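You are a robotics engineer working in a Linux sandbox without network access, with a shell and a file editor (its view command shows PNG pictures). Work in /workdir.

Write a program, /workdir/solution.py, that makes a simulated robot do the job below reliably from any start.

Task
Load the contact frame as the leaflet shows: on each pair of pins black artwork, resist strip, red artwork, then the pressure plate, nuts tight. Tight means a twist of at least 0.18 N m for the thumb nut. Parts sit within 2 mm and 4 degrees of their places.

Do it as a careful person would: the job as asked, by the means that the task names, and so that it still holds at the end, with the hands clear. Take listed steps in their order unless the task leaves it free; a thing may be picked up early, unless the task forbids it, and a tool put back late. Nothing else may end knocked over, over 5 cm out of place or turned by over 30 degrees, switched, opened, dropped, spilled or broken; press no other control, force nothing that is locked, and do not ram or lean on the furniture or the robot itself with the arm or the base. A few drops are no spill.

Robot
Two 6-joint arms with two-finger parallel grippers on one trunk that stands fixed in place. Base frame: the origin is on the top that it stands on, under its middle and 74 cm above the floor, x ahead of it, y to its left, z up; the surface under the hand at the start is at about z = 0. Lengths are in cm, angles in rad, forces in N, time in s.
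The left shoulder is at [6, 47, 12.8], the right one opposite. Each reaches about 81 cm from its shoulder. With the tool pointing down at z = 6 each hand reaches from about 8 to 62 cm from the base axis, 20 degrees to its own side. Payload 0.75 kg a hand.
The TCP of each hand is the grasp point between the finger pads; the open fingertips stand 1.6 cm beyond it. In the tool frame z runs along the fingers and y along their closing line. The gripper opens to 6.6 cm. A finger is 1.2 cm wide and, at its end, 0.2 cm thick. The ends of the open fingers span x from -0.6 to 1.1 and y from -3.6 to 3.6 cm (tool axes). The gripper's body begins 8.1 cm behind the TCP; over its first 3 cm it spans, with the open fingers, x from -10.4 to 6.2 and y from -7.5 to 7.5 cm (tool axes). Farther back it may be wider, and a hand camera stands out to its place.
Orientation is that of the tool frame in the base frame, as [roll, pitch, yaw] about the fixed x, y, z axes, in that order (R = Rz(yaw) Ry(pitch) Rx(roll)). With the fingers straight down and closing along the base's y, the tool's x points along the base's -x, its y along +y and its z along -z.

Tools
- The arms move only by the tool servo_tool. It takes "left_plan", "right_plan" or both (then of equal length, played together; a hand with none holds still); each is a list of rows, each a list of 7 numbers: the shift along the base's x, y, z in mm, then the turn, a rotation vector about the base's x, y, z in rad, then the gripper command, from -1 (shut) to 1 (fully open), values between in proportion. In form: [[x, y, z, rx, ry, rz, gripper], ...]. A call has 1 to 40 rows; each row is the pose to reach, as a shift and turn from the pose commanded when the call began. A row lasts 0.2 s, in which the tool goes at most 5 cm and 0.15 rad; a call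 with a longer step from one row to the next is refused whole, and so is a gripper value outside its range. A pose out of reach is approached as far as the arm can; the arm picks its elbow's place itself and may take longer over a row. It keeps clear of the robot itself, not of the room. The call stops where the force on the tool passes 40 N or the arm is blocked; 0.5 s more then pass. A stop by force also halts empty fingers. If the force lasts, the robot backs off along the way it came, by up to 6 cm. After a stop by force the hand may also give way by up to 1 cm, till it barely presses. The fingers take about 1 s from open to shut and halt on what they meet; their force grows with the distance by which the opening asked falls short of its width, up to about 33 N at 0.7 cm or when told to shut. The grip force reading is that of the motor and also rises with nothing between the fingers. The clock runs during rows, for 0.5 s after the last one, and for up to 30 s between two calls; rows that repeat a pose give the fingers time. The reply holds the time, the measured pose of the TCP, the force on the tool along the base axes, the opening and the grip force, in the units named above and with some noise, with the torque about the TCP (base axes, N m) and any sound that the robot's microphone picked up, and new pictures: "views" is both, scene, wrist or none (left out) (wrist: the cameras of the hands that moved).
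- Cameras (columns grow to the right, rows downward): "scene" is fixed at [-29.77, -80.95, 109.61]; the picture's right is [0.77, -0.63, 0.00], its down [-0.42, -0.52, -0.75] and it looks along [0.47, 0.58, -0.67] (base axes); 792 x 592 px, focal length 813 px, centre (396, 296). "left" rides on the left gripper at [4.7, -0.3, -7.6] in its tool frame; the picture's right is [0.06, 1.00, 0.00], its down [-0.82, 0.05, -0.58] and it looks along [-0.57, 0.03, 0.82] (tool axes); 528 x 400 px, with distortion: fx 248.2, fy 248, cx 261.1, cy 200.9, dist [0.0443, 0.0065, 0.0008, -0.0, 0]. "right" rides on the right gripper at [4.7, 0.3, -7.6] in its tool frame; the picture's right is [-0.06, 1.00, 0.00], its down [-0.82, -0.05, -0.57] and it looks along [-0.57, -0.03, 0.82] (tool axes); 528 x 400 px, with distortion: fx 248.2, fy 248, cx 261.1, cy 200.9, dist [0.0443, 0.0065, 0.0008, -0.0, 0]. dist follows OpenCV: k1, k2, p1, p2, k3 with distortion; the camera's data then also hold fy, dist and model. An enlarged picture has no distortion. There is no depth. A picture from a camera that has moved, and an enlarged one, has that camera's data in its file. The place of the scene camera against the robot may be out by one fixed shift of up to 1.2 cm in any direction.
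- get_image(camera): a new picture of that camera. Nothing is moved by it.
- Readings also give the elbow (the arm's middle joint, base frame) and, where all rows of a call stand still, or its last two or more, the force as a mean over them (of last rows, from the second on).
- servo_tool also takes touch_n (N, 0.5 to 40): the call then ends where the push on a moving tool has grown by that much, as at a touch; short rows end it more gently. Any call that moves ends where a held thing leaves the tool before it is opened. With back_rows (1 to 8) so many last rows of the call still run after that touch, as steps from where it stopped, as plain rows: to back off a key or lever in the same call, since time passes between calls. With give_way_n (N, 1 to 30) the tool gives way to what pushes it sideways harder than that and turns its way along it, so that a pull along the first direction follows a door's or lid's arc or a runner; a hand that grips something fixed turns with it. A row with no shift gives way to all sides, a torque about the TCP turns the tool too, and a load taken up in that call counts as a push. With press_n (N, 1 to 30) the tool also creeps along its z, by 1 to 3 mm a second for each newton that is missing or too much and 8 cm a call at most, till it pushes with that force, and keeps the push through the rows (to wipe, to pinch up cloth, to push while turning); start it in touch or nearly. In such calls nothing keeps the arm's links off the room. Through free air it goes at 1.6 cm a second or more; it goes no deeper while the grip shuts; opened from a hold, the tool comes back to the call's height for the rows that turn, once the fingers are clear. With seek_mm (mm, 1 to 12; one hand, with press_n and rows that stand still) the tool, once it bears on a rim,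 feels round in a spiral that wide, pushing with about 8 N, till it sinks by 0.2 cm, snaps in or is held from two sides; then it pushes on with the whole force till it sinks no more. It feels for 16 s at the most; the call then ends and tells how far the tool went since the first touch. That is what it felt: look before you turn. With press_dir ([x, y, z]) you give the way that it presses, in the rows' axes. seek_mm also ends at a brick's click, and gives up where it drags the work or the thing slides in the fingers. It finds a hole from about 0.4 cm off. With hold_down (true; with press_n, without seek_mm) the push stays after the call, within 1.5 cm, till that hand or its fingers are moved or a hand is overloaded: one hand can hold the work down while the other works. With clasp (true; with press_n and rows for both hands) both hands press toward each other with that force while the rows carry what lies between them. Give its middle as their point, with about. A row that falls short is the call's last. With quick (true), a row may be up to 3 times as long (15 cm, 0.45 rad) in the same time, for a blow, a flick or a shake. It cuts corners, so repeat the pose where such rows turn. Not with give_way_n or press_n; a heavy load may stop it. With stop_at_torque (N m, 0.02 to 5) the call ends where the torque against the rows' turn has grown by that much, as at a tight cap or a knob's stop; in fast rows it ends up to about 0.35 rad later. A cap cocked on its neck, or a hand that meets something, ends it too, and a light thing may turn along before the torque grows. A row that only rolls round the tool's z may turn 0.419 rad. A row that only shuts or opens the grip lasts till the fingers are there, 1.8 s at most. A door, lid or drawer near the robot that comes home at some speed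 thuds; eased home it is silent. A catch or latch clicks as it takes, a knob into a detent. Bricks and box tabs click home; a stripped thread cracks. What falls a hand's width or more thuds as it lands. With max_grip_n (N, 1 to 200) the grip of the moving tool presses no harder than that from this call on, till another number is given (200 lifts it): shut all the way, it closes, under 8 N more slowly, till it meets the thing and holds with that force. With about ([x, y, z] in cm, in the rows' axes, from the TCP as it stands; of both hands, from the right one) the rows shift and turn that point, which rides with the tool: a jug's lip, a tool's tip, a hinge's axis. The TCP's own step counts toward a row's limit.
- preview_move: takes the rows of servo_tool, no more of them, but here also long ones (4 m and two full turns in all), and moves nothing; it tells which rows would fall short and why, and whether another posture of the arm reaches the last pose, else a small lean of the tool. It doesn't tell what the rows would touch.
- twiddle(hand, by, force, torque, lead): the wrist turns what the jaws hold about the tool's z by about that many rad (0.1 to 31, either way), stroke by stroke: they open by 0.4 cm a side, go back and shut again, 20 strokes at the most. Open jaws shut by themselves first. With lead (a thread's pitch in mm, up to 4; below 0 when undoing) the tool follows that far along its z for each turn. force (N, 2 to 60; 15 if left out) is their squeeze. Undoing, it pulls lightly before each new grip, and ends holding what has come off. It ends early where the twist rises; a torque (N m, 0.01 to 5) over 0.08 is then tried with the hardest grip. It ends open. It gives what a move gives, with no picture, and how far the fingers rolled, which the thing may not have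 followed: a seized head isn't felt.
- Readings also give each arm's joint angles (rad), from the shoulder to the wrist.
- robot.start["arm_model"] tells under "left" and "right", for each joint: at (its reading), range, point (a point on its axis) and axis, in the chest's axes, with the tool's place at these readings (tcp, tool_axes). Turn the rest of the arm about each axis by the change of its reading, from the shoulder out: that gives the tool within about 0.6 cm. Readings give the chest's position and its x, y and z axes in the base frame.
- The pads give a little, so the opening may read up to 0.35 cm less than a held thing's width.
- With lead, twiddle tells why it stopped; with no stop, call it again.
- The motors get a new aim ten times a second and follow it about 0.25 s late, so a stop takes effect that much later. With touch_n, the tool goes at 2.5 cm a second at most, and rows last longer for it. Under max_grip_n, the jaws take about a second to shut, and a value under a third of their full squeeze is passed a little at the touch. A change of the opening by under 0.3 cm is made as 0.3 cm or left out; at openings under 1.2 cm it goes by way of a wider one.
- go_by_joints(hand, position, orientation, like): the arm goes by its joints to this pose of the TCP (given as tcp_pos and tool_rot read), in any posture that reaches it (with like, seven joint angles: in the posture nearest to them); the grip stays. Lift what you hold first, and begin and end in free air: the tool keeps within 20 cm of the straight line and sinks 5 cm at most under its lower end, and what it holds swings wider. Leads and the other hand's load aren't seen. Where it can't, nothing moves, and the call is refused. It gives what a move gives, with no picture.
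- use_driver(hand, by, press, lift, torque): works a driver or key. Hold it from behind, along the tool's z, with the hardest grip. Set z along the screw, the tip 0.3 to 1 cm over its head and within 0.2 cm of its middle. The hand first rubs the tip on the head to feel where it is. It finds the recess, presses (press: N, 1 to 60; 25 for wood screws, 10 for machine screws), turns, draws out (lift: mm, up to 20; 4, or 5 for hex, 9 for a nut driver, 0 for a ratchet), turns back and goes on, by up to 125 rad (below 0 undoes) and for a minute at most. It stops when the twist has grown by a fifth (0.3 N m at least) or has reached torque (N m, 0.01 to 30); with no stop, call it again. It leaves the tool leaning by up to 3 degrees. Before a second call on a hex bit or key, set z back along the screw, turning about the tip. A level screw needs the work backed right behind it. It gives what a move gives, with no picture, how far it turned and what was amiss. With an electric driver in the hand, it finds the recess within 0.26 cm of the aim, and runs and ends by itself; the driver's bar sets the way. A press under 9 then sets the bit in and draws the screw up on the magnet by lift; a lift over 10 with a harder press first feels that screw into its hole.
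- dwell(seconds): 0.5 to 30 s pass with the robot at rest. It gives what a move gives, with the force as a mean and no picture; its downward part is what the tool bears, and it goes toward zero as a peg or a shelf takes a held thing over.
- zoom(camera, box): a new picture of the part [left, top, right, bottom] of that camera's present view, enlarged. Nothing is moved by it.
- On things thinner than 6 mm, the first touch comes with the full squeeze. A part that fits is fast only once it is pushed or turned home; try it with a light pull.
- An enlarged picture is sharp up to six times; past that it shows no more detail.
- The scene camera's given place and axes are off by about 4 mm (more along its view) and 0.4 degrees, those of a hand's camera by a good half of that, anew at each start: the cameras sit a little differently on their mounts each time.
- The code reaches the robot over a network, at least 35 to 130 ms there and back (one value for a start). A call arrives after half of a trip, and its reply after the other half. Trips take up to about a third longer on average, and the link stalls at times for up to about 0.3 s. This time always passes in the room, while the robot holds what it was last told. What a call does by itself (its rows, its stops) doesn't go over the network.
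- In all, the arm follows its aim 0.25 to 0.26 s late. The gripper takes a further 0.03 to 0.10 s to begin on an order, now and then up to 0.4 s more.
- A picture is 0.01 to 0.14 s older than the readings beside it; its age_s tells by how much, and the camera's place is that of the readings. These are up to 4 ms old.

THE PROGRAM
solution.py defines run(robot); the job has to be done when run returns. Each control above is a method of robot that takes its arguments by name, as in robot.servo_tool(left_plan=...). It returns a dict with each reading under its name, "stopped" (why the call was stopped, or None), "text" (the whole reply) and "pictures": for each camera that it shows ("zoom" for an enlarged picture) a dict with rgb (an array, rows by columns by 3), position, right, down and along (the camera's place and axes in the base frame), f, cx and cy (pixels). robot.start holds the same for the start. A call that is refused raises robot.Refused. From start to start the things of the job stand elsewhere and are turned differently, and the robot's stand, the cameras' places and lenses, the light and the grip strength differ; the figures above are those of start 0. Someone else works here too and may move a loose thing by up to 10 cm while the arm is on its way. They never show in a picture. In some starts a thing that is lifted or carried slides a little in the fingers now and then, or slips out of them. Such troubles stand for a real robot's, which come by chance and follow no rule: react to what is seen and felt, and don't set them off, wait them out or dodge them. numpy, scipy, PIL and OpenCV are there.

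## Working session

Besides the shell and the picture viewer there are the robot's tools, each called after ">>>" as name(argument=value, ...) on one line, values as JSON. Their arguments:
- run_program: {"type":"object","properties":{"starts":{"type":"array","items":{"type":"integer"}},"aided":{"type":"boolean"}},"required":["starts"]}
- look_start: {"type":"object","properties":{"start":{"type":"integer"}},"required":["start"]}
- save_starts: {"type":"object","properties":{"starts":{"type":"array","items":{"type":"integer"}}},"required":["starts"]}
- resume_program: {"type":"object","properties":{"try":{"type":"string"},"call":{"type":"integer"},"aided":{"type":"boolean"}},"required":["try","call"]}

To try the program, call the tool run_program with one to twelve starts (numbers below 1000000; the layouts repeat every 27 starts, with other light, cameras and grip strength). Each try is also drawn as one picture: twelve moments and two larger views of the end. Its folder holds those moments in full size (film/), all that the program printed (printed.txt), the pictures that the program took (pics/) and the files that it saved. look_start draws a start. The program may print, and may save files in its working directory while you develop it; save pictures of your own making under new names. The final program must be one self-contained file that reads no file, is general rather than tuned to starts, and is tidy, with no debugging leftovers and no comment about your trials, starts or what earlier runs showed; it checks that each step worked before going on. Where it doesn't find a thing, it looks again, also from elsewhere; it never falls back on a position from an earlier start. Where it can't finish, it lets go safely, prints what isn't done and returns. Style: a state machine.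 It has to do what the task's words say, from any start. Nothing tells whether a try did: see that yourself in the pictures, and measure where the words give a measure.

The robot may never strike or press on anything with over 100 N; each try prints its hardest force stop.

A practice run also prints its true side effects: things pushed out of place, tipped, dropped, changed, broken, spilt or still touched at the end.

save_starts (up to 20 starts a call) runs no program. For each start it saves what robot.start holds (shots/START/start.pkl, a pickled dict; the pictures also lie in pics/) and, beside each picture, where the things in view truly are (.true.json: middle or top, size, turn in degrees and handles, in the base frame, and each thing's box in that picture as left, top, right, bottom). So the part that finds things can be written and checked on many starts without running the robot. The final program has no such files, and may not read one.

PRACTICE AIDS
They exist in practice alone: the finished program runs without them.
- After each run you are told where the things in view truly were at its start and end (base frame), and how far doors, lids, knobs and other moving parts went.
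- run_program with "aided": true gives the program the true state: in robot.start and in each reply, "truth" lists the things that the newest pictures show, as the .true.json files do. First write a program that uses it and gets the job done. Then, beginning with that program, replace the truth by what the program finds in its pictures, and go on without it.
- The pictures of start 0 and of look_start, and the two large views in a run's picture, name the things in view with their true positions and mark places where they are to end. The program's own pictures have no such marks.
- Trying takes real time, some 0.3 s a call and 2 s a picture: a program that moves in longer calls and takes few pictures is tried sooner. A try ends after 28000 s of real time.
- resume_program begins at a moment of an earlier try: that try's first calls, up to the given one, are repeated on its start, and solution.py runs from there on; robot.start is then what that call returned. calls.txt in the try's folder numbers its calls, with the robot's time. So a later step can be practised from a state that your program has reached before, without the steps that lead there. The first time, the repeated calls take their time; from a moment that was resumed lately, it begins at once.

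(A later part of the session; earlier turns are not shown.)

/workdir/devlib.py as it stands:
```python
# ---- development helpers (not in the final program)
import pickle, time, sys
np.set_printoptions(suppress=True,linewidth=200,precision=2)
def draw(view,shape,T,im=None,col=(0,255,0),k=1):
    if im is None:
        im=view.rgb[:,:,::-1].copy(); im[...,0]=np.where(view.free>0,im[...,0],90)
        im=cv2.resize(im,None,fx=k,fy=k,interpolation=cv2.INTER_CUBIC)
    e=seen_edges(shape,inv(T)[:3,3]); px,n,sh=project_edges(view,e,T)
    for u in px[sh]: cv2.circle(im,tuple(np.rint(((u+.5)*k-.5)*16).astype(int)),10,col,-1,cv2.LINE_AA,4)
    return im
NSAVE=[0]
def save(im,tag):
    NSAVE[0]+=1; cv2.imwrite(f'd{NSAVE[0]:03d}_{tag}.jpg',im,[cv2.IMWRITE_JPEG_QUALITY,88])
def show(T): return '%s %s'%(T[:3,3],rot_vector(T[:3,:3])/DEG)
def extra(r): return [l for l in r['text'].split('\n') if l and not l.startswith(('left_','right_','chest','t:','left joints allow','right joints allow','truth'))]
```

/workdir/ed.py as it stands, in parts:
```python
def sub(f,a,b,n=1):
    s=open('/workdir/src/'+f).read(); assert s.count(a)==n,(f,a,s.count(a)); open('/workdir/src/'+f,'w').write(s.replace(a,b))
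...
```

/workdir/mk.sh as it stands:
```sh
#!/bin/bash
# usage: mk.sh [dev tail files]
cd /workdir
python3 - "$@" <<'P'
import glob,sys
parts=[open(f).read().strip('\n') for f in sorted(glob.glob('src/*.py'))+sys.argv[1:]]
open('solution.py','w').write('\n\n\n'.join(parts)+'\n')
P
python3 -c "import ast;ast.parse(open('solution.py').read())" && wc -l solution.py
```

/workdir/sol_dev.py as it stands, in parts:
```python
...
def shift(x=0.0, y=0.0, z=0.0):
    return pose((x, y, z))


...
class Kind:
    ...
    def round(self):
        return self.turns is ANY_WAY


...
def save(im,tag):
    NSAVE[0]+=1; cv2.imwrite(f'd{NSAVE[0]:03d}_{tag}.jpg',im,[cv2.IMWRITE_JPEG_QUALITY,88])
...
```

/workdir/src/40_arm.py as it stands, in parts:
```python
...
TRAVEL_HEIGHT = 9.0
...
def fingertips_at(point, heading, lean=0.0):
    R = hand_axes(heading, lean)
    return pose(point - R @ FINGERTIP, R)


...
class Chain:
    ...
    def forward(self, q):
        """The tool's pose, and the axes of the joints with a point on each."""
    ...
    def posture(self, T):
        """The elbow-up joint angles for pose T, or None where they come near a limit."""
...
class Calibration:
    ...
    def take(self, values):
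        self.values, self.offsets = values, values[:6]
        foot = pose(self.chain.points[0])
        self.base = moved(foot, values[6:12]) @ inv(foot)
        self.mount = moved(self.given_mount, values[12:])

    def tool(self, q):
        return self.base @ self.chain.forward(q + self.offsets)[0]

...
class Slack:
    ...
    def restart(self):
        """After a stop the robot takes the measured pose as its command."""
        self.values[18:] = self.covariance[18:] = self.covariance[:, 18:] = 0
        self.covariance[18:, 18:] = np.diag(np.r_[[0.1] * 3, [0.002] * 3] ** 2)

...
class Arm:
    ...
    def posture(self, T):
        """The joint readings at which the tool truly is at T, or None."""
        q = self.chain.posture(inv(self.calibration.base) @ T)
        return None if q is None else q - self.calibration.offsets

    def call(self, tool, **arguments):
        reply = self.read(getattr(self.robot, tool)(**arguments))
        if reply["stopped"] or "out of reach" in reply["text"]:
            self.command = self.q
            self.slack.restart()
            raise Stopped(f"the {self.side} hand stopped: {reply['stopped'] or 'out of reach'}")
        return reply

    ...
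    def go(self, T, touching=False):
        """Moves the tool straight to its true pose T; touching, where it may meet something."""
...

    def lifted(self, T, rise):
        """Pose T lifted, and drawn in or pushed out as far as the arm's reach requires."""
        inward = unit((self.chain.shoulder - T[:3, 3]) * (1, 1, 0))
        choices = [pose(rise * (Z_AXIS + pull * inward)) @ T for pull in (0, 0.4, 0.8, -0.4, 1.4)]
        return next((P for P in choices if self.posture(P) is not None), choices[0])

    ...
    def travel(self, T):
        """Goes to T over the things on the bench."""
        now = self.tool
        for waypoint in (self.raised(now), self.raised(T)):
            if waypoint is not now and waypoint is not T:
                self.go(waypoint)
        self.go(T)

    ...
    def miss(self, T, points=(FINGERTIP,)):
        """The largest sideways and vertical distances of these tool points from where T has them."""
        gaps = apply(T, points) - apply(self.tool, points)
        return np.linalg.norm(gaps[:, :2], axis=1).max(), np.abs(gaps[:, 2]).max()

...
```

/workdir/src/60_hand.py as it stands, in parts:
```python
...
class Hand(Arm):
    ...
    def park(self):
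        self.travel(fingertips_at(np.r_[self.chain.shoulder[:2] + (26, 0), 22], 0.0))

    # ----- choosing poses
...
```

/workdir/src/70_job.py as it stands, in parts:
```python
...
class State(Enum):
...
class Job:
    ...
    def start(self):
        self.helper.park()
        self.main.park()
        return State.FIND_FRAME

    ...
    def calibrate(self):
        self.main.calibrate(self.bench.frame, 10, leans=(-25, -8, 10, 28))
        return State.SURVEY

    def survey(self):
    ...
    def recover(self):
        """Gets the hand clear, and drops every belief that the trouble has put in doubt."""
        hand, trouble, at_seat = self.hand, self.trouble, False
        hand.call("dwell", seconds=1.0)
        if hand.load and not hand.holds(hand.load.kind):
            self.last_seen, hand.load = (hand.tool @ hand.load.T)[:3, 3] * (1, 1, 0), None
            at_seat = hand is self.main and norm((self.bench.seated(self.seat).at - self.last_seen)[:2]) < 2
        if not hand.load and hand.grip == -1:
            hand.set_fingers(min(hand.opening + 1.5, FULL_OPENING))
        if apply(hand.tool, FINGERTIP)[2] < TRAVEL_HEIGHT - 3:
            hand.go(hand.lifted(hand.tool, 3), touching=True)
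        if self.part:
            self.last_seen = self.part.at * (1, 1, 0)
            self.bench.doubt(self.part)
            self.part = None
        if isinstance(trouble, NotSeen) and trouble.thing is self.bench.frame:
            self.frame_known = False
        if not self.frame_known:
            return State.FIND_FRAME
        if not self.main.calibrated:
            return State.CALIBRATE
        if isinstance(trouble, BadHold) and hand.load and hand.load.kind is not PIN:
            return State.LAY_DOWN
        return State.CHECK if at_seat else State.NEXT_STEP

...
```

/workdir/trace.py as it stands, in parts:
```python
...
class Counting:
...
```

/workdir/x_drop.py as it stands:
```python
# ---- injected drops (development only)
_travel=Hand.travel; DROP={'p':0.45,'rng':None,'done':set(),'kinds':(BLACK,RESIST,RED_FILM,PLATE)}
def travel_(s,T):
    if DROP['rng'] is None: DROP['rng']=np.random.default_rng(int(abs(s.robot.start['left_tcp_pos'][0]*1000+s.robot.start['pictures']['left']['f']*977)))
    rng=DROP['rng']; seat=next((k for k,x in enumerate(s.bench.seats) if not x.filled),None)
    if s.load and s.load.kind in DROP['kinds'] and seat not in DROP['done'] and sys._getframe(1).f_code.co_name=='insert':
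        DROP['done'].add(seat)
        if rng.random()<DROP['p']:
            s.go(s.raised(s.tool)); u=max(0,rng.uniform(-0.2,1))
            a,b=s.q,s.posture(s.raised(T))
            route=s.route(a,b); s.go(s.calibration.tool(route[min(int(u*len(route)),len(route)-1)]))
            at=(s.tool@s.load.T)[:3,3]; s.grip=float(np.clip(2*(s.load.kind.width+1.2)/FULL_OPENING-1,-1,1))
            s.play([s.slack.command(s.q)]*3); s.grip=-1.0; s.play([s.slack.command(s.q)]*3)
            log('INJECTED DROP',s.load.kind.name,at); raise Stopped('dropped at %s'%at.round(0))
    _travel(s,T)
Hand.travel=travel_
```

```bash
cd /workdir && cat > /tmp/e.py <<'E'
from ed import *
sub('40_arm.py','''    def lifted(self, T, rise):''','''    def swing(self, T):
        """Goes to T joint by joint, well above the bench."""
        goal, angles = self.posture(T), np.zeros(7)
        aim, angles[self.chain.used] = self.chain.forward(goal)[0], goal
        self.call("go_by_joints", hand=self.side, position=aim[:3, 3].tolist(), like=angles.tolist(),
                  orientation=Rotation.from_matrix(aim[:3, :3]).as_euler("xyz").tolist())
        self.command = goal
        self.slack.restart()

    def lifted(self, T, rise):''')
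sub('60_hand.py','''        self.travel(fingertips_at(np.r_[self.chain.shoulder[:2] + (26, 0), 22], 0.0))
''','''        """Goes to its own side. From an outstretched arm, a straight move might bend the elbow the wrong way."""
        outstretched = self.q[2] < 0.6 and self.tool[2, 3] > 2 * TRAVEL_HEIGHT
        (self.swing if outstretched else self.travel)(fingertips_at(np.r_[self.chain.shoulder[:2] + (26, 0), 22], 0.0))
''')
sub('70_job.py','''        if not self.frame_known:
            return State.FIND_FRAME
''','''        if not self.frame_known:
            return State.FIND_FRAME if self.main.calibrated else State.START
''')
sub('70_job.py','''        self.main.calibrate(self.bench.frame, 10, leans=(-25, -8, 10, 28))
''','''        self.main.calibrate(self.bench.frame, 10, leans=(-25, -8, 10, 28))
        self.helper.calibration.adopt_origin(self.main.calibration)
''')
sub('40_arm.py','''    def tool(self, q):
        return self.base''','''    def adopt_origin(self, other):
        """The bench's coordinates are off the robot's by one shift, which the other arm has found."""
        self.take(np.r_[self.values[:6], other.values[6:9], self.values[9:]])

    def tool(self, q):
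        return self.base''')
E
PYTHONPATH=.:$PYTHONPATH python3 /tmp/e.py
cat > x_start.py <<'E'
# ---- START only (development only)
def run(robot):
    j=Job(Counting(robot)); np.set_printoptions(precision=3,suppress=True)
    for h in (j.helper,j.main): print(h.side,'q0',h.q)
    j.start()
    h=j.helper
    print('parked',h.q,h.tool[:3,3],'cmd',h.command,'t',j.robot.t)
    for P in (shift(5,10,-8),shift(-3,-4,3)):
        T=P@h.tool; h.go(T); print('miss',np.round(h.miss(T),2))
E
./mk.sh devlib.py trace.py x_start.py
```

```text
2229 solution.py
```

>>> run_program(starts=[195,14,17,5,0], aided=true)

```text
start 195: the program ran to its end; ended at 7 s after 4 calls; force stops 0; side effects: none; picture: runs/104_start195/film.png
truly, at the start (base frame, cm): register pin middle [17.0, 37.3, 2.1], turned 99.0 degrees; register pin middle [17.6, 33.4, 2.1], turned 99.0 degrees; register pin middle [18.2, 29.4, 2.1], turned 99.0 degrees; register pin middle [18.8, 25.4, 2.1], turned 99.0 degrees; bottom artwork middle [33.4, 41.2, 1.6], turned 8.0 degrees; resist strip middle [49.2, 43.3, 1.5], turned 8.0 degrees; top artwork middle [41.3, 42.3, 1.6], turned 8.0 degrees; bottom artwork middle [42.9, -4.7, 1.6], turned -9.0 degrees; resist strip middle [35.0, -3.4, 1.5], turned -9.0 degrees; top artwork middle [50.8, -6.0, 1.6], turned -9.0 degrees; pressure plate middle [47.3, 19.4, 1.7], turned -83.0 degrees; thumb nut middle [19.7, -2.2, 0.8], turned 83.0 degrees; thumb nut middle [36.5, -15.8, 0.8], turned 133.0 degrees; artwork rest middle [42.9, -4.7, 0.7], turned -99.0 degrees; artwork rest middle [41.3, 42.3, 0.7], turned -82.0 degrees; contact frame base middle [31.0, 19.0, 2.7], turned -90.0 degrees
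truly, at the end (base frame, cm): register pin middle [17.0, 37.3, 2.1], turned 99.0 degrees; register pin middle [17.6, 33.4, 2.1], turned 99.0 degrees; register pin middle [18.2, 29.4, 2.1], turned 99.0 degrees; register pin middle [18.8, 25.4, 2.1], turned 99.0 degrees; bottom artwork middle [33.4, 41.2, 1.6], turned 8.0 degrees; resist strip middle [49.2, 43.3, 1.5], turned 8.0 degrees; top artwork middle [41.3, 42.3, 1.6], turned 8.0 degrees; bottom artwork middle [42.9, -4.7, 1.6], turned -9.0 degrees; resist strip middle [35.0, -3.4, 1.5], turned -9.0 degrees; top artwork middle [50.8, -6.0, 1.6], turned -9.0 degrees; pressure plate middle [47.3, 19.4, 1.7], turned -83.0 degrees; thumb nut middle [19.7, -2.2, 0.8], turned 83.0 degrees; thumb nut middle [36.5, -15.8, 0.8], turned 133.0 degrees; spacer sleeve middle [36.5, -33.0, 1.6], turned 90.0 degrees; spacer sleeve middle [30.5, -33.0, 1.6], turned 90.0 degrees; spacer sleeve middle [42.5, -33.0, 1.6], turned 90.0 degrees
right q0 [ 1.125  0.904  0.159 -0.     2.091  1.122]
left q0 [ 0.158 -0.056  1.503 -0.002  1.707  0.157]
parked [ 0.006 -0.29   1.871 -0.002  1.591  0.002] [ 32.527 -46.892  22.977] cmd [ 0.    -0.317  1.873  0.     1.586 -0.001] t 4.2
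miss [0.16 0.07]
miss [0.09 0.06]

start 14: the program ran to its end; ended at 7 s after 4 calls; force stops 0; side effects: none; picture: runs/104_start14/film.png
truly, at the start (base frame, cm): register pin middle [19.3, 42.5, 2.1], turned 61.0 degrees; register pin middle [17.4, 39.0, 2.1], turned 61.0 degrees; register pin middle [15.4, 35.5, 2.1], turned 61.0 degrees; register pin middle [13.5, 32.0, 2.1], turned 61.0 degrees; bottom artwork middle [31.8, 40.9, 1.6], turned 3.0 degrees; resist strip middle [47.8, 41.9, 1.5], turned 3.0 degrees; top artwork middle [39.8, 41.4, 1.6], turned 3.0 degrees; bottom artwork middle [36.3, -3.6, 1.6], turned 3.0 degrees; resist strip middle [28.3, -4.1, 1.5], turned 3.0 degrees; top artwork middle [44.3, -3.2, 1.6], turned 3.0 degrees; pressure plate middle [46.2, 19.6, 1.7], turned -89.0 degrees; thumb nut middle [6.5, 10.9, 0.8], turned 31.0 degrees; thumb nut middle [25.4, -14.4, 0.8], turned 97.0 degrees; artwork rest middle [36.3, -3.6, 0.7], turned -87.0 degrees; contact frame base middle [31.0, 19.0, 2.7], turned -90.0 degrees; thick washer middle [30.5, -22.0, 1.8], turned 90.0 degrees
truly, at the end (base frame, cm): register pin middle [19.3, 42.5, 2.1], turned 61.0 degrees; register pin middle [17.4, 39.0, 2.1], turned 61.0 degrees; register pin middle [15.4, 35.5, 2.1], turned 61.0 degrees; register pin middle [13.5, 32.0, 2.1], turned 61.0 degrees; bottom artwork middle [31.8, 40.9, 1.6], turned 3.0 degrees; resist strip middle [47.8, 41.9, 1.5], turned 3.0 degrees; top artwork middle [39.8, 41.4, 1.6], turned 3.0 degrees; bottom artwork middle [36.3, -3.6, 1.6], turned 3.0 degrees; resist strip middle [28.3, -4.1, 1.5], turned 3.0 degrees; top artwork middle [44.3, -3.2, 1.6], turned 3.0 degrees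; pressure plate middle [46.2, 19.6, 1.7], turned -89.0 degrees; thumb nut middle [6.5, 10.9, 0.8], turned 31.0 degrees; thumb nut middle [25.4, -14.4, 0.8], turned 97.0 degrees; spacer sleeve middle [36.5, -33.0, 1.6], turned 90.0 degrees; spacer sleeve middle [30.5, -33.0, 1.6], turned 90.0 degrees; spacer sleeve middle [42.5, -33.0, 1.6], turned 90.0 degrees
right q0 [1.124 0.871 0.227 0.    2.058 1.122]
left q0 [ 0.272 -0.273  1.468  0.     1.952  0.272]
parked [ 0.005 -0.29   1.873  0.     1.59   0.004] [ 32.511 -46.883  22.936] cmd [ 0.    -0.318  1.874 -0.     1.586 -0.   ] t 4.3
miss [0.07 0.1 ]
miss [0.09 0.03]

start 17: the program ran to its end; ended at 7 s after 4 calls; force stops 0; side effects: none; picture: runs/104_start17/film.png
truly, at the start (base frame, cm): register pin middle [24.2, 49.0, 2.1], turned 77.0 degrees; register pin middle [23.3, 45.1, 2.1], turned 77.0 degrees; register pin middle [22.4, 41.2, 2.1], turned 77.0 degrees; register pin middle [21.6, 37.3, 2.1], turned 77.0 degrees; bottom artwork middle [31.5, 44.2, 1.6], turned 2.0 degrees; resist strip middle [47.5, 44.7, 1.5], turned 2.0 degrees; top artwork middle [39.5, 44.4, 1.6], turned 2.0 degrees; bottom artwork middle [36.7, -4.7, 1.6], turned -8.0 degrees; resist strip middle [28.8, -3.5, 1.5], turned -8.0 degrees; top artwork middle [44.6, -5.8, 1.6], turned -8.0 degrees; pressure plate middle [45.2, 16.8, 1.7], turned -91.0 degrees; thumb nut middle [19.2, -12.4, 0.8], turned 170.0 degrees; thumb nut middle [25.2, -15.5, 0.8], turned 158.0 degrees; artwork rest middle [36.7, -4.7, 0.7], turned -98.0 degrees; artwork rest middle [39.5, 44.4, 0.7], turned -88.0 degrees; register pin holder middle [22.9, 43.1, 0.7], turned -103.0 degrees
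truly, at the end (base frame, cm): register pin middle [24.2, 49.0, 2.1], turned 77.0 degrees; register pin middle [23.3, 45.1, 2.1], turned 77.0 degrees; register pin middle [22.4, 41.2, 2.1], turned 77.0 degrees; register pin middle [21.6, 37.3, 2.1], turned 77.0 degrees; bottom artwork middle [31.5, 44.2, 1.6], turned 2.0 degrees; resist strip middle [47.5, 44.7, 1.5], turned 2.0 degrees; top artwork middle [39.5, 44.4, 1.6], turned 2.0 degrees; bottom artwork middle [36.7, -4.7, 1.6], turned -8.0 degrees; resist strip middle [28.8, -3.5, 1.5], turned -8.0 degrees; top artwork middle [44.6, -5.8, 1.6], turned -8.0 degrees; pressure plate middle [45.2, 16.8, 1.7], turned -91.0 degrees; thumb nut middle [19.2, -12.4, 0.8], turned 170.0 degrees; thumb nut middle [25.2, -15.5, 0.8], turned 158.0 degrees; spacer sleeve middle [36.5, -33.0, 1.6], turned 90.0 degrees; spacer sleeve middle [30.5, -33.0, 1.6], turned 90.0 degrees; spacer sleeve middle [42.5, -33.0, 1.6], turned 90.0 degrees
right q0 [1.125 0.881 0.209 0.001 2.066 1.122]
left q0 [ 0.134 -0.222  1.772 -0.002  1.6    0.133]
parked [ 0.005 -0.293  1.871  0.     1.588  0.005] [ 32.556 -46.87   23.03 ] cmd [-0.    -0.318  1.874  0.     1.587 -0.001] t 3.9
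miss [0.06 0.05]
miss [0.25 0.  ]

start 5: the program ran to its end; ended at 7 s after 4 calls; force stops 0; side effects: none; picture: runs/104_start5/film.png
truly, at the start (base frame, cm): bottom artwork middle [40.6, 40.2, 1.6], turned -3.0 degrees; resist strip middle [56.6, 39.4, 1.5], turned -3.0 degrees; top artwork middle [48.6, 39.8, 1.6], turned -3.0 degrees; bottom artwork middle [35.4, -4.0, 1.6], turned -13.0 degrees; resist strip middle [27.6, -2.3, 1.5], turned -13.0 degrees; top artwork middle [43.2, -5.8, 1.6], turned -13.0 degrees; pressure plate middle [46.1, 17.1, 1.7], turned -85.0 degrees; thumb nut middle [19.1, -8.7, 0.8], turned -65.0 degrees; thumb nut middle [18.5, 17.3, 0.8], turned -60.0 degrees; artwork rest middle [35.4, -4.0, 0.7], turned -103.0 degrees; contact frame base middle [31.0, 19.0, 2.7], turned -90.0 degrees; thick washer middle [30.5, -22.0, 1.8], turned 90.0 degrees; thick washer middle [24.5, -22.0, 1.8], turned 90.0 degrees; star nut middle [36.5, -22.0, 1.5], turned -90.0 degrees; star nut middle [42.5, -22.0, 1.5], turned -90.0 degrees; bellows cup middle [30.5, -27.5, 2.0], turned -90.0 degrees
truly, at the end (base frame, cm): bottom artwork middle [40.6, 40.2, 1.6], turned -3.0 degrees; resist strip middle [56.6, 39.4, 1.5], turned -3.0 degrees; top artwork middle [48.6, 39.8, 1.6], turned -3.0 degrees; bottom artwork middle [35.4, -4.0, 1.6], turned -13.0 degrees; resist strip middle [27.6, -2.3, 1.5], turned -13.0 degrees; top artwork middle [43.2, -5.8, 1.6], turned -13.0 degrees; pressure plate middle [46.1, 17.1, 1.7], turned -85.0 degrees; thumb nut middle [19.1, -8.7, 0.8], turned -65.0 degrees; thumb nut middle [18.5, 17.3, 0.8], turned -60.0 degrees; spacer sleeve middle [36.5, -33.0, 1.6], turned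 90.0 degrees; spacer sleeve middle [30.5, -33.0, 1.6], turned 90.0 degrees; spacer sleeve middle [42.5, -33.0, 1.6], turned 90.0 degrees; bellows cup middle [36.5, -27.5, 2.0], turned -90.0 degrees; spacer sleeve middle [24.5, -33.0, 1.6], turned 90.0 degrees; bellows cup middle [30.5, -27.5, 2.0], turned -90.0 degrees; bellows cup middle [42.5, -27.5, 2.0], turned -90.0 degrees
right q0 [1.117 0.726 0.506 0.002 1.925 1.114]
left q0 [ 0.351 -0.145  1.42  -0.002  1.878  0.349]
parked [ 0.003 -0.292  1.872  0.001  1.588  0.002] [ 32.532 -46.889  23.003] cmd [-0.    -0.317  1.874 -0.     1.586 -0.001] t 3.9
miss [0.16 0.15]
miss [0.12 0.1 ]

start 0: the program ran to its end; ended at 6 s after 4 calls; force stops 0; side effects: none; picture: runs/104_start0/film.png
truly, at the start (base frame, cm): register pin middle [19.0, 43.6, 2.1], turned 84.0 degrees; register pin middle [18.6, 39.7, 2.1], turned 84.0 degrees; register pin middle [18.1, 35.7, 2.1], turned 84.0 degrees; register pin middle [17.7, 31.7, 2.1], turned 84.0 degrees; bottom artwork middle [32.4, 40.2, 1.6], turned 8.0 degrees; resist strip middle [48.2, 42.5, 1.5], turned 8.0 degrees; top artwork middle [40.3, 41.4, 1.6], turned 8.0 degrees; bottom artwork middle [38.1, -6.3, 1.6], turned -22.0 degrees; resist strip middle [30.7, -3.3, 1.5], turned -22.0 degrees; top artwork middle [45.5, -9.3, 1.6], turned -22.0 degrees; pressure plate middle [47.8, 19.4, 1.7], turned -87.0 degrees; thumb nut middle [16.1, -6.4, 0.8], turned -75.0 degrees; thumb nut middle [17.9, 14.1, 0.8], turned 142.0 degrees; leaflet middle [59.9, -51.0, 13.3], turned -90.0 degrees; spacer sleeve middle [42.5, -33.0, 1.6], turned 90.0 degrees; spacer sleeve middle [36.5, -33.0, 1.6], turned 90.0 degrees
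truly, at the end (base frame, cm): register pin middle [19.0, 43.6, 2.1], turned 84.0 degrees; register pin middle [18.6, 39.7, 2.1], turned 84.0 degrees; register pin middle [18.1, 35.7, 2.1], turned 84.0 degrees; register pin middle [17.7, 31.7, 2.1], turned 84.0 degrees; bottom artwork middle [32.4, 40.2, 1.6], turned 8.0 degrees; resist strip middle [48.2, 42.5, 1.5], turned 8.0 degrees; top artwork middle [40.3, 41.4, 1.6], turned 8.0 degrees; bottom artwork middle [38.1, -6.3, 1.6], turned -22.0 degrees; resist strip middle [30.7, -3.3, 1.5], turned -22.0 degrees; top artwork middle [45.5, -9.3, 1.6], turned -22.0 degrees; pressure plate middle [47.8, 19.4, 1.7], turned -87.0 degrees; thumb nut middle [16.1, -6.4, 0.8], turned -75.0 degrees; thumb nut middle [17.9, 14.1, 0.8], turned 142.0 degrees; spacer sleeve middle [36.5, -33.0, 1.6], turned 90.0 degrees; spacer sleeve middle [30.5, -33.0, 1.6], turned 90.0 degrees; spacer sleeve middle [42.5, -33.0, 1.6], turned 90.0 degrees
right q0 [ 0.002 -0.067  1.728 -0.002  1.491  0.003]
left q0 [ 0.289 -0.237  1.704 -0.     1.685  0.286]
parked [-0.005 -0.319  1.868 -0.     1.588 -0.002] [ 32.325 -47.148  23.81 ] cmd [-0.003 -0.338  1.883  0.003  1.581 -0.004] t 2.7
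miss [0.05 0.  ]
miss [0.11 0.  ]
```

```bash
cd /workdir && cat > /tmp/e.py <<'E'
import pickle, glob, json
for n in range(27):
    st=pickle.load(open(f'shots/{n}/start.pkl','rb'))
    tall={}
    for f in glob.glob(f'shots/{n}/**/*.true.json',recursive=True):
        d=json.load(open(f)); d=d if isinstance(d,list) else d.get('things',d)
        for t in d:
            c=t.get('centre') or t.get('top')
            if c[2]>5: tall[t['name']]=(c,t.get('size'))
    print(n,st['right_tcp_pos'],st['right_joint angles'][3],tall)
E
python3 /tmp/e.py; ./mk.sh devlib.py trace.py x_drop.py
```

```text
0 [39.59, -47.0, 20.43] 1.728 {'leaflet': ([59.9, -51.0, 13.3], [42.0, 19.3, 26.5])}
1 [39.59, -47.02, 20.49] 1.728 {'leaflet': ([59.9, -51.0, 13.3], [42.0, 19.3, 26.5])}
2 [39.57, -47.02, 20.48] 1.73 {'leaflet': ([59.9, -51.0, 13.3], [42.0, 19.3, 26.5])}
3 [39.62, -46.98, 20.51] 1.728 {'leaflet': ([59.9, -51.0, 13.3], [42.0, 19.3, 26.5])}
4 [39.59, -47.03, 20.5] 1.728 {'leaflet': ([59.9, -51.0, 13.3], [42.0, 19.3, 26.5])}
5 [28.96, 0.09, 21.28] 0.506 {}
6 [39.58, -47.02, 20.5] 1.728 {'leaflet': ([59.9, -51.0, 13.3], [42.0, 19.3, 26.5])}
7 [39.58, -46.93, 20.45] 1.73 {'leaflet': ([59.9, -51.0, 13.3], [42.0, 19.3, 26.5])}
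8 [28.99, 0.91, 21.3] 0.278 {}
9 [39.6, -47.04, 20.41] 1.73 {'leaflet': ([59.9, -51.0, 13.3], [42.0, 19.3, 26.5])}
10 [39.57, -47.0, 20.45] 1.73 {'leaflet': ([59.9, -51.0, 13.3], [42.0, 19.3, 26.5])}
11 [39.62, -46.95, 20.45] 1.728 {'leaflet': ([59.9, -51.0, 13.3], [42.0, 19.3, 26.5])}
12 [28.96, 0.26, 21.3] 0.469 {}
13 [28.95, 0.94, 21.16] 0.295 {}
14 [29.01, 0.98, 21.29] 0.227 {}
15 [29.02, 0.11, 21.54] 0.478 {}
16 [39.63, -47.04, 20.43] 1.728 {'leaflet': ([59.9, -51.0, 13.3], [42.0, 19.3, 26.5])}
17 [28.95, 1.04, 21.21] 0.209 {}
18 [39.59, -46.93, 20.45] 1.73 {'leaflet': ([59.9, -51.0, 13.3], [42.0, 19.3, 26.5])}
19 [28.99, 0.24, 21.3] 0.475 {}
20 [39.6, -46.99, 20.48] 1.728 {'leaflet': ([59.9, -51.0, 13.3], [42.0, 19.3, 26.5])}
21 [39.59, -46.97, 20.46] 1.728 {'leaflet': ([59.9, -51.0, 13.3], [42.0, 19.3, 26.5])}
22 [39.61, -47.06, 20.43] 1.728 {'leaflet': ([59.9, -51.0, 13.3], [42.0, 19.3, 26.5])}
23 [39.58, -47.03, 20.44] 1.728 {'leaflet': ([59.9, -51.0, 13.3], [42.0, 19.3, 26.5])}
24 [39.59, -47.01, 20.42] 1.73 {'leaflet': ([59.9, -51.0, 13.3], [42.0, 19.3, 26.5])}
25 [29.03, 0.61, 21.32] 0.396 {}
26 [39.58, -47.01, 20.4] 1.73 {'leaflet': ([59.9, -51.0, 13.3], [42.0, 19.3, 26.5])}
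2236 solution.py
```

```bash
cd /workdir && python3 - <<'E'
import pickle,numpy as np
from PIL import Image
a=[pickle.load(open(f'shots/{n}/start.pkl','rb'))['pictures']['scene']['rgb'] for n in (195,0)]
Image.fromarray(np.hstack(a).astype('uint8')).save('v/a.png')
E
cat src/50_bench.py
```

```text
# ---------------------------------------------------------------------------
# What is known about the bench
# ---------------------------------------------------------------------------


def hand_outline(opening):
    """Points on the fingers and on the gripper's body, in tool axes."""
    fingers = [(x, side * (opening / 2 + out), z) for side in (-1, 1)
               for z, out, xs in ((1.62, 0.3, (-0.3, 1.0)), (1.05, 0.5, (-0.4, 1.1)), (0.3, 0.8, (-0.5, 1.3)),
                                  (-1.0, 1.4, (-0.7, 1.7)), (-2.5, 2.0, (-1.0, 2.1)), (-4.0, 2.7, (-1.2, 2.6)),
                                  (-5.5, 2.9, (-1.0, 2.2))) for x in xs]
    body = [(x, side * y, z) for side in (-1, 1)
            for x, y, z in ((2.5, 7.5, -8.1), (-2.5, 7.5, -8.1), (2.5, 4, -8.1), (-2.5, 4, -8.1), (6.2, 2.3, -7.6),
                            (-6.5, 2.5, -8.1), (-10.4, 2.5, -8.1), (-10.4, 0, -8.1), (-10.4, 2.5, -13))]
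    return np.array(fingers), np.array(body)


def finger_gaps(points, opening):
    """Roughly how far each point (tool axes) is from the room that the fingers need to shut from this opening."""
    x, out, back = points[:, 0], np.abs(points[:, 1]) - opening / 2, 1.62 - points[:, 2]
    sides = np.array([np.maximum(-0.3 - 0.16 * back - x, x - 1.0 - 0.28 * back),
                      np.maximum(-0.8 - out, 0.92 * (out - 0.3 - 0.42 * back)), -back])
    return np.linalg.norm(np.maximum(sides, 0), axis=0) + np.minimum(sides.max(0), 0)


class Bench:
    """The frame with its seats, and the things round it."""
    ROBOT = ([rod((0, 0), 5.5, (0, 7)), rod((0, 0), 2.5, (0, 60))]
             + [rod((6, y), radius, (0, top)) for y in (-47, 47) for radius, top in ((9, 1), (6, 9))])

    def __init__(self):
        self.seats = seats_in_order()
        self.frame = Thing(FRAME, np.eye(4), Frame(self.seats))
        self.things = []
        self.failed = []    # finds that came to nothing

    def seated(self, seat):
        """The seat's part as it is meant to sit."""
        return Thing(seat.kind, self.frame.T @ shift(*seat.at), seat.shape)

    def loose(self, kind):
        return [thing for thing in self.things if thing.kind is kind]

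    def needed(self, kind):
        """How many loose things of a kind there have to be."""
        return (kind in (LEAFLET, HOLDER)) + sum(seat.kind is kind and not seat.filled for seat in self.seats)

    def lacking(self, spread=2.0):
        """The kinds of which too few are known with less than this spread."""
        kinds = dict.fromkeys([LEAFLET] + [seat.kind for seat in self.seats])
        return [kind for kind in kinds if sum(thing.spread < spread for thing in self.loose(kind)) < self.needed(kind)]

    def is_mistaken(self, thing):
        """Whether a find is really a part already seated, a bit of the frame, the holder or the leaflet's print."""
        on_frame = np.all(np.abs(apply(inv(self.frame.T), thing.at)[:2]) < Frame.half)
        if thing.kind.round and on_frame and thing.at[2] < Frame.base / 2:
            return True
        if thing.kind is BLACK and any(norm((holder.at - thing.at)[:2]) < 3 for holder in self.loose(HOLDER)):
            return True
        reach = 0.25 * thing.kind.size + 1.2
        for seat in self.seats:
            lookalike = seat.kind is thing.kind if seat.filled else (seat.kind, thing.kind) == (BLACK, RESIST)
            if lookalike and norm((self.seated(seat).at - thing.at)[:2]) < reach:
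                return True
        places = [apply(inv(leaflet.T), thing.at) for leaflet in self.loose(LEAFLET)]
        return thing.kind is not LEAFLET and any(x > 0 and abs(y) < 21 + x / 2 for x, y, _ in places)

    def note(self, thing):
        """Keeps a find, unless the same thing has been seen better before."""
        thing.spread += sum(map(thing.is_twin_of, self.failed))
        twins = list(filter(thing.is_twin_of, self.things))
        if all(thing.spread <= twin.spread for twin in twins):
            kept = [other for other in self.things if other not in twins] + [thing]
            self.things = [other for other in kept if not self.is_mistaken(other)]

    def note_finds(self, finds):
        """Notes what a view shows, and keeps no more things of a kind than there are: the surest."""
        for thing in finds:
            self.note(thing)
        for kind in {thing.kind for thing in finds}:
            for surplus in sorted(self.loose(kind), key=lambda thing: thing.spread)[self.needed(kind):]:
                self.forget(surplus)

    def forget(self, thing):
        self.things = [other for other in self.things if other is not thing]

    def doubt(self, part):
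        """Drops a find, with the holder's other pins if it is a pin, and trusts later finds in its place less."""
        self.failed.append(part)
        self.things = [other for other in self.things
                       if other is not part and not (part.kind is PIN and other.kind in (PIN, HOLDER))]

    def solids(self, but=None):
        return [solid for thing in self.things + [self.frame] if thing is not but for solid in thing.solids]

    def gaps(self, points, but=None):
        """How far each point is from the nearest known thing."""
        return np.min([solid.distance(points) for solid in self.solids(but) + self.ROBOT], axis=0)

    def gap_to_posts(self, T, opening, part):
        """How near the fingers of a hand at T come to a pin, stud or nut as they shut on a part."""
        posts = [solid for solid in self.solids(but=part) if solid.round]
        axes = [apply(inv(T) @ post.T, np.outer(np.linspace(-1, 1, 7), post.half[2] * Z_AXIS)) for post in posts]
        return min(finger_gaps(axis, opening).min() - post.half[0] - 0.1 for post, axis in zip(posts, axes))

    def crowding(self, T, opening, part=None):
        """A cost that grows as a hand at T comes near to things other than the part that it is to take.

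        It is infinite where the hand would hit one.
        """
        fingers, body = (apply(T, points) for points in hand_outline(opening))
        gaps = self.gaps(np.vstack([fingers, body]), but=part)
        finger_gap, body_gap = gaps[:len(fingers)].min(), min(gaps[len(fingers):].min(), body[:, 2].min())
        if part:
            finger_gap = min(finger_gap, self.gap_to_posts(T, opening, part))
        if finger_gap < -0.3 or body_gap < 1.0:
            return np.inf
        return 2 * max(0, 1 - finger_gap / 0.8) ** 2 + 4 * max(0, 1 - body_gap / 3) ** 2

    def drawn_clear(self, part):
        """A part's pose; for a strip between the beds, drawn out from under the strips that overhang them."""
        x, y, z = apply(inv(self.frame.T), part.at)
        between_beds = part.kind in STRIPS and abs(x) < 14 and abs(y) < 2.5 and z < Frame.top - 0.6
        return pose((np.sign(x) * 14 - x) * between_beds * self.frame.T[:3, 0]) @ part.T

    def free_places(self, kind, near):
        """Where a part could be laid: a strip on an empty berth, else any part on bare bench, the nearest first."""
        outline = kind.shape.edges(1000 * Z_AXIS).at[::4] * (1, 1, 0)
        if Berth.top in kind.rests:
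            for berth in sorted(self.loose(BERTH), key=lambda berth: norm(berth.at - self.frame.at)):
                if all(thing.kind is BERTH or norm((thing.at - berth.at)[:2]) > 6.5 for thing in self.things):
                    yield shift(z=Berth.top) @ berth.T
        spots = [self.frame.at[:2] + offset for offset in product(range(-16, 21, 2), range(-32, 33, 2))]
        for spot, yaw in product(sorted(spots, key=lambda spot: norm(spot - near[:2])),
                                 (0.0,) if kind.round else (np.pi / 2, 0.0)):
            T = flat_pose(*spot, 0.0, yaw)
            points = apply(T, outline)
            if points[:, 0].min() > 14 and self.gaps(points + 0.4 * Z_AXIS).min() > 2.5:
                yield T
```

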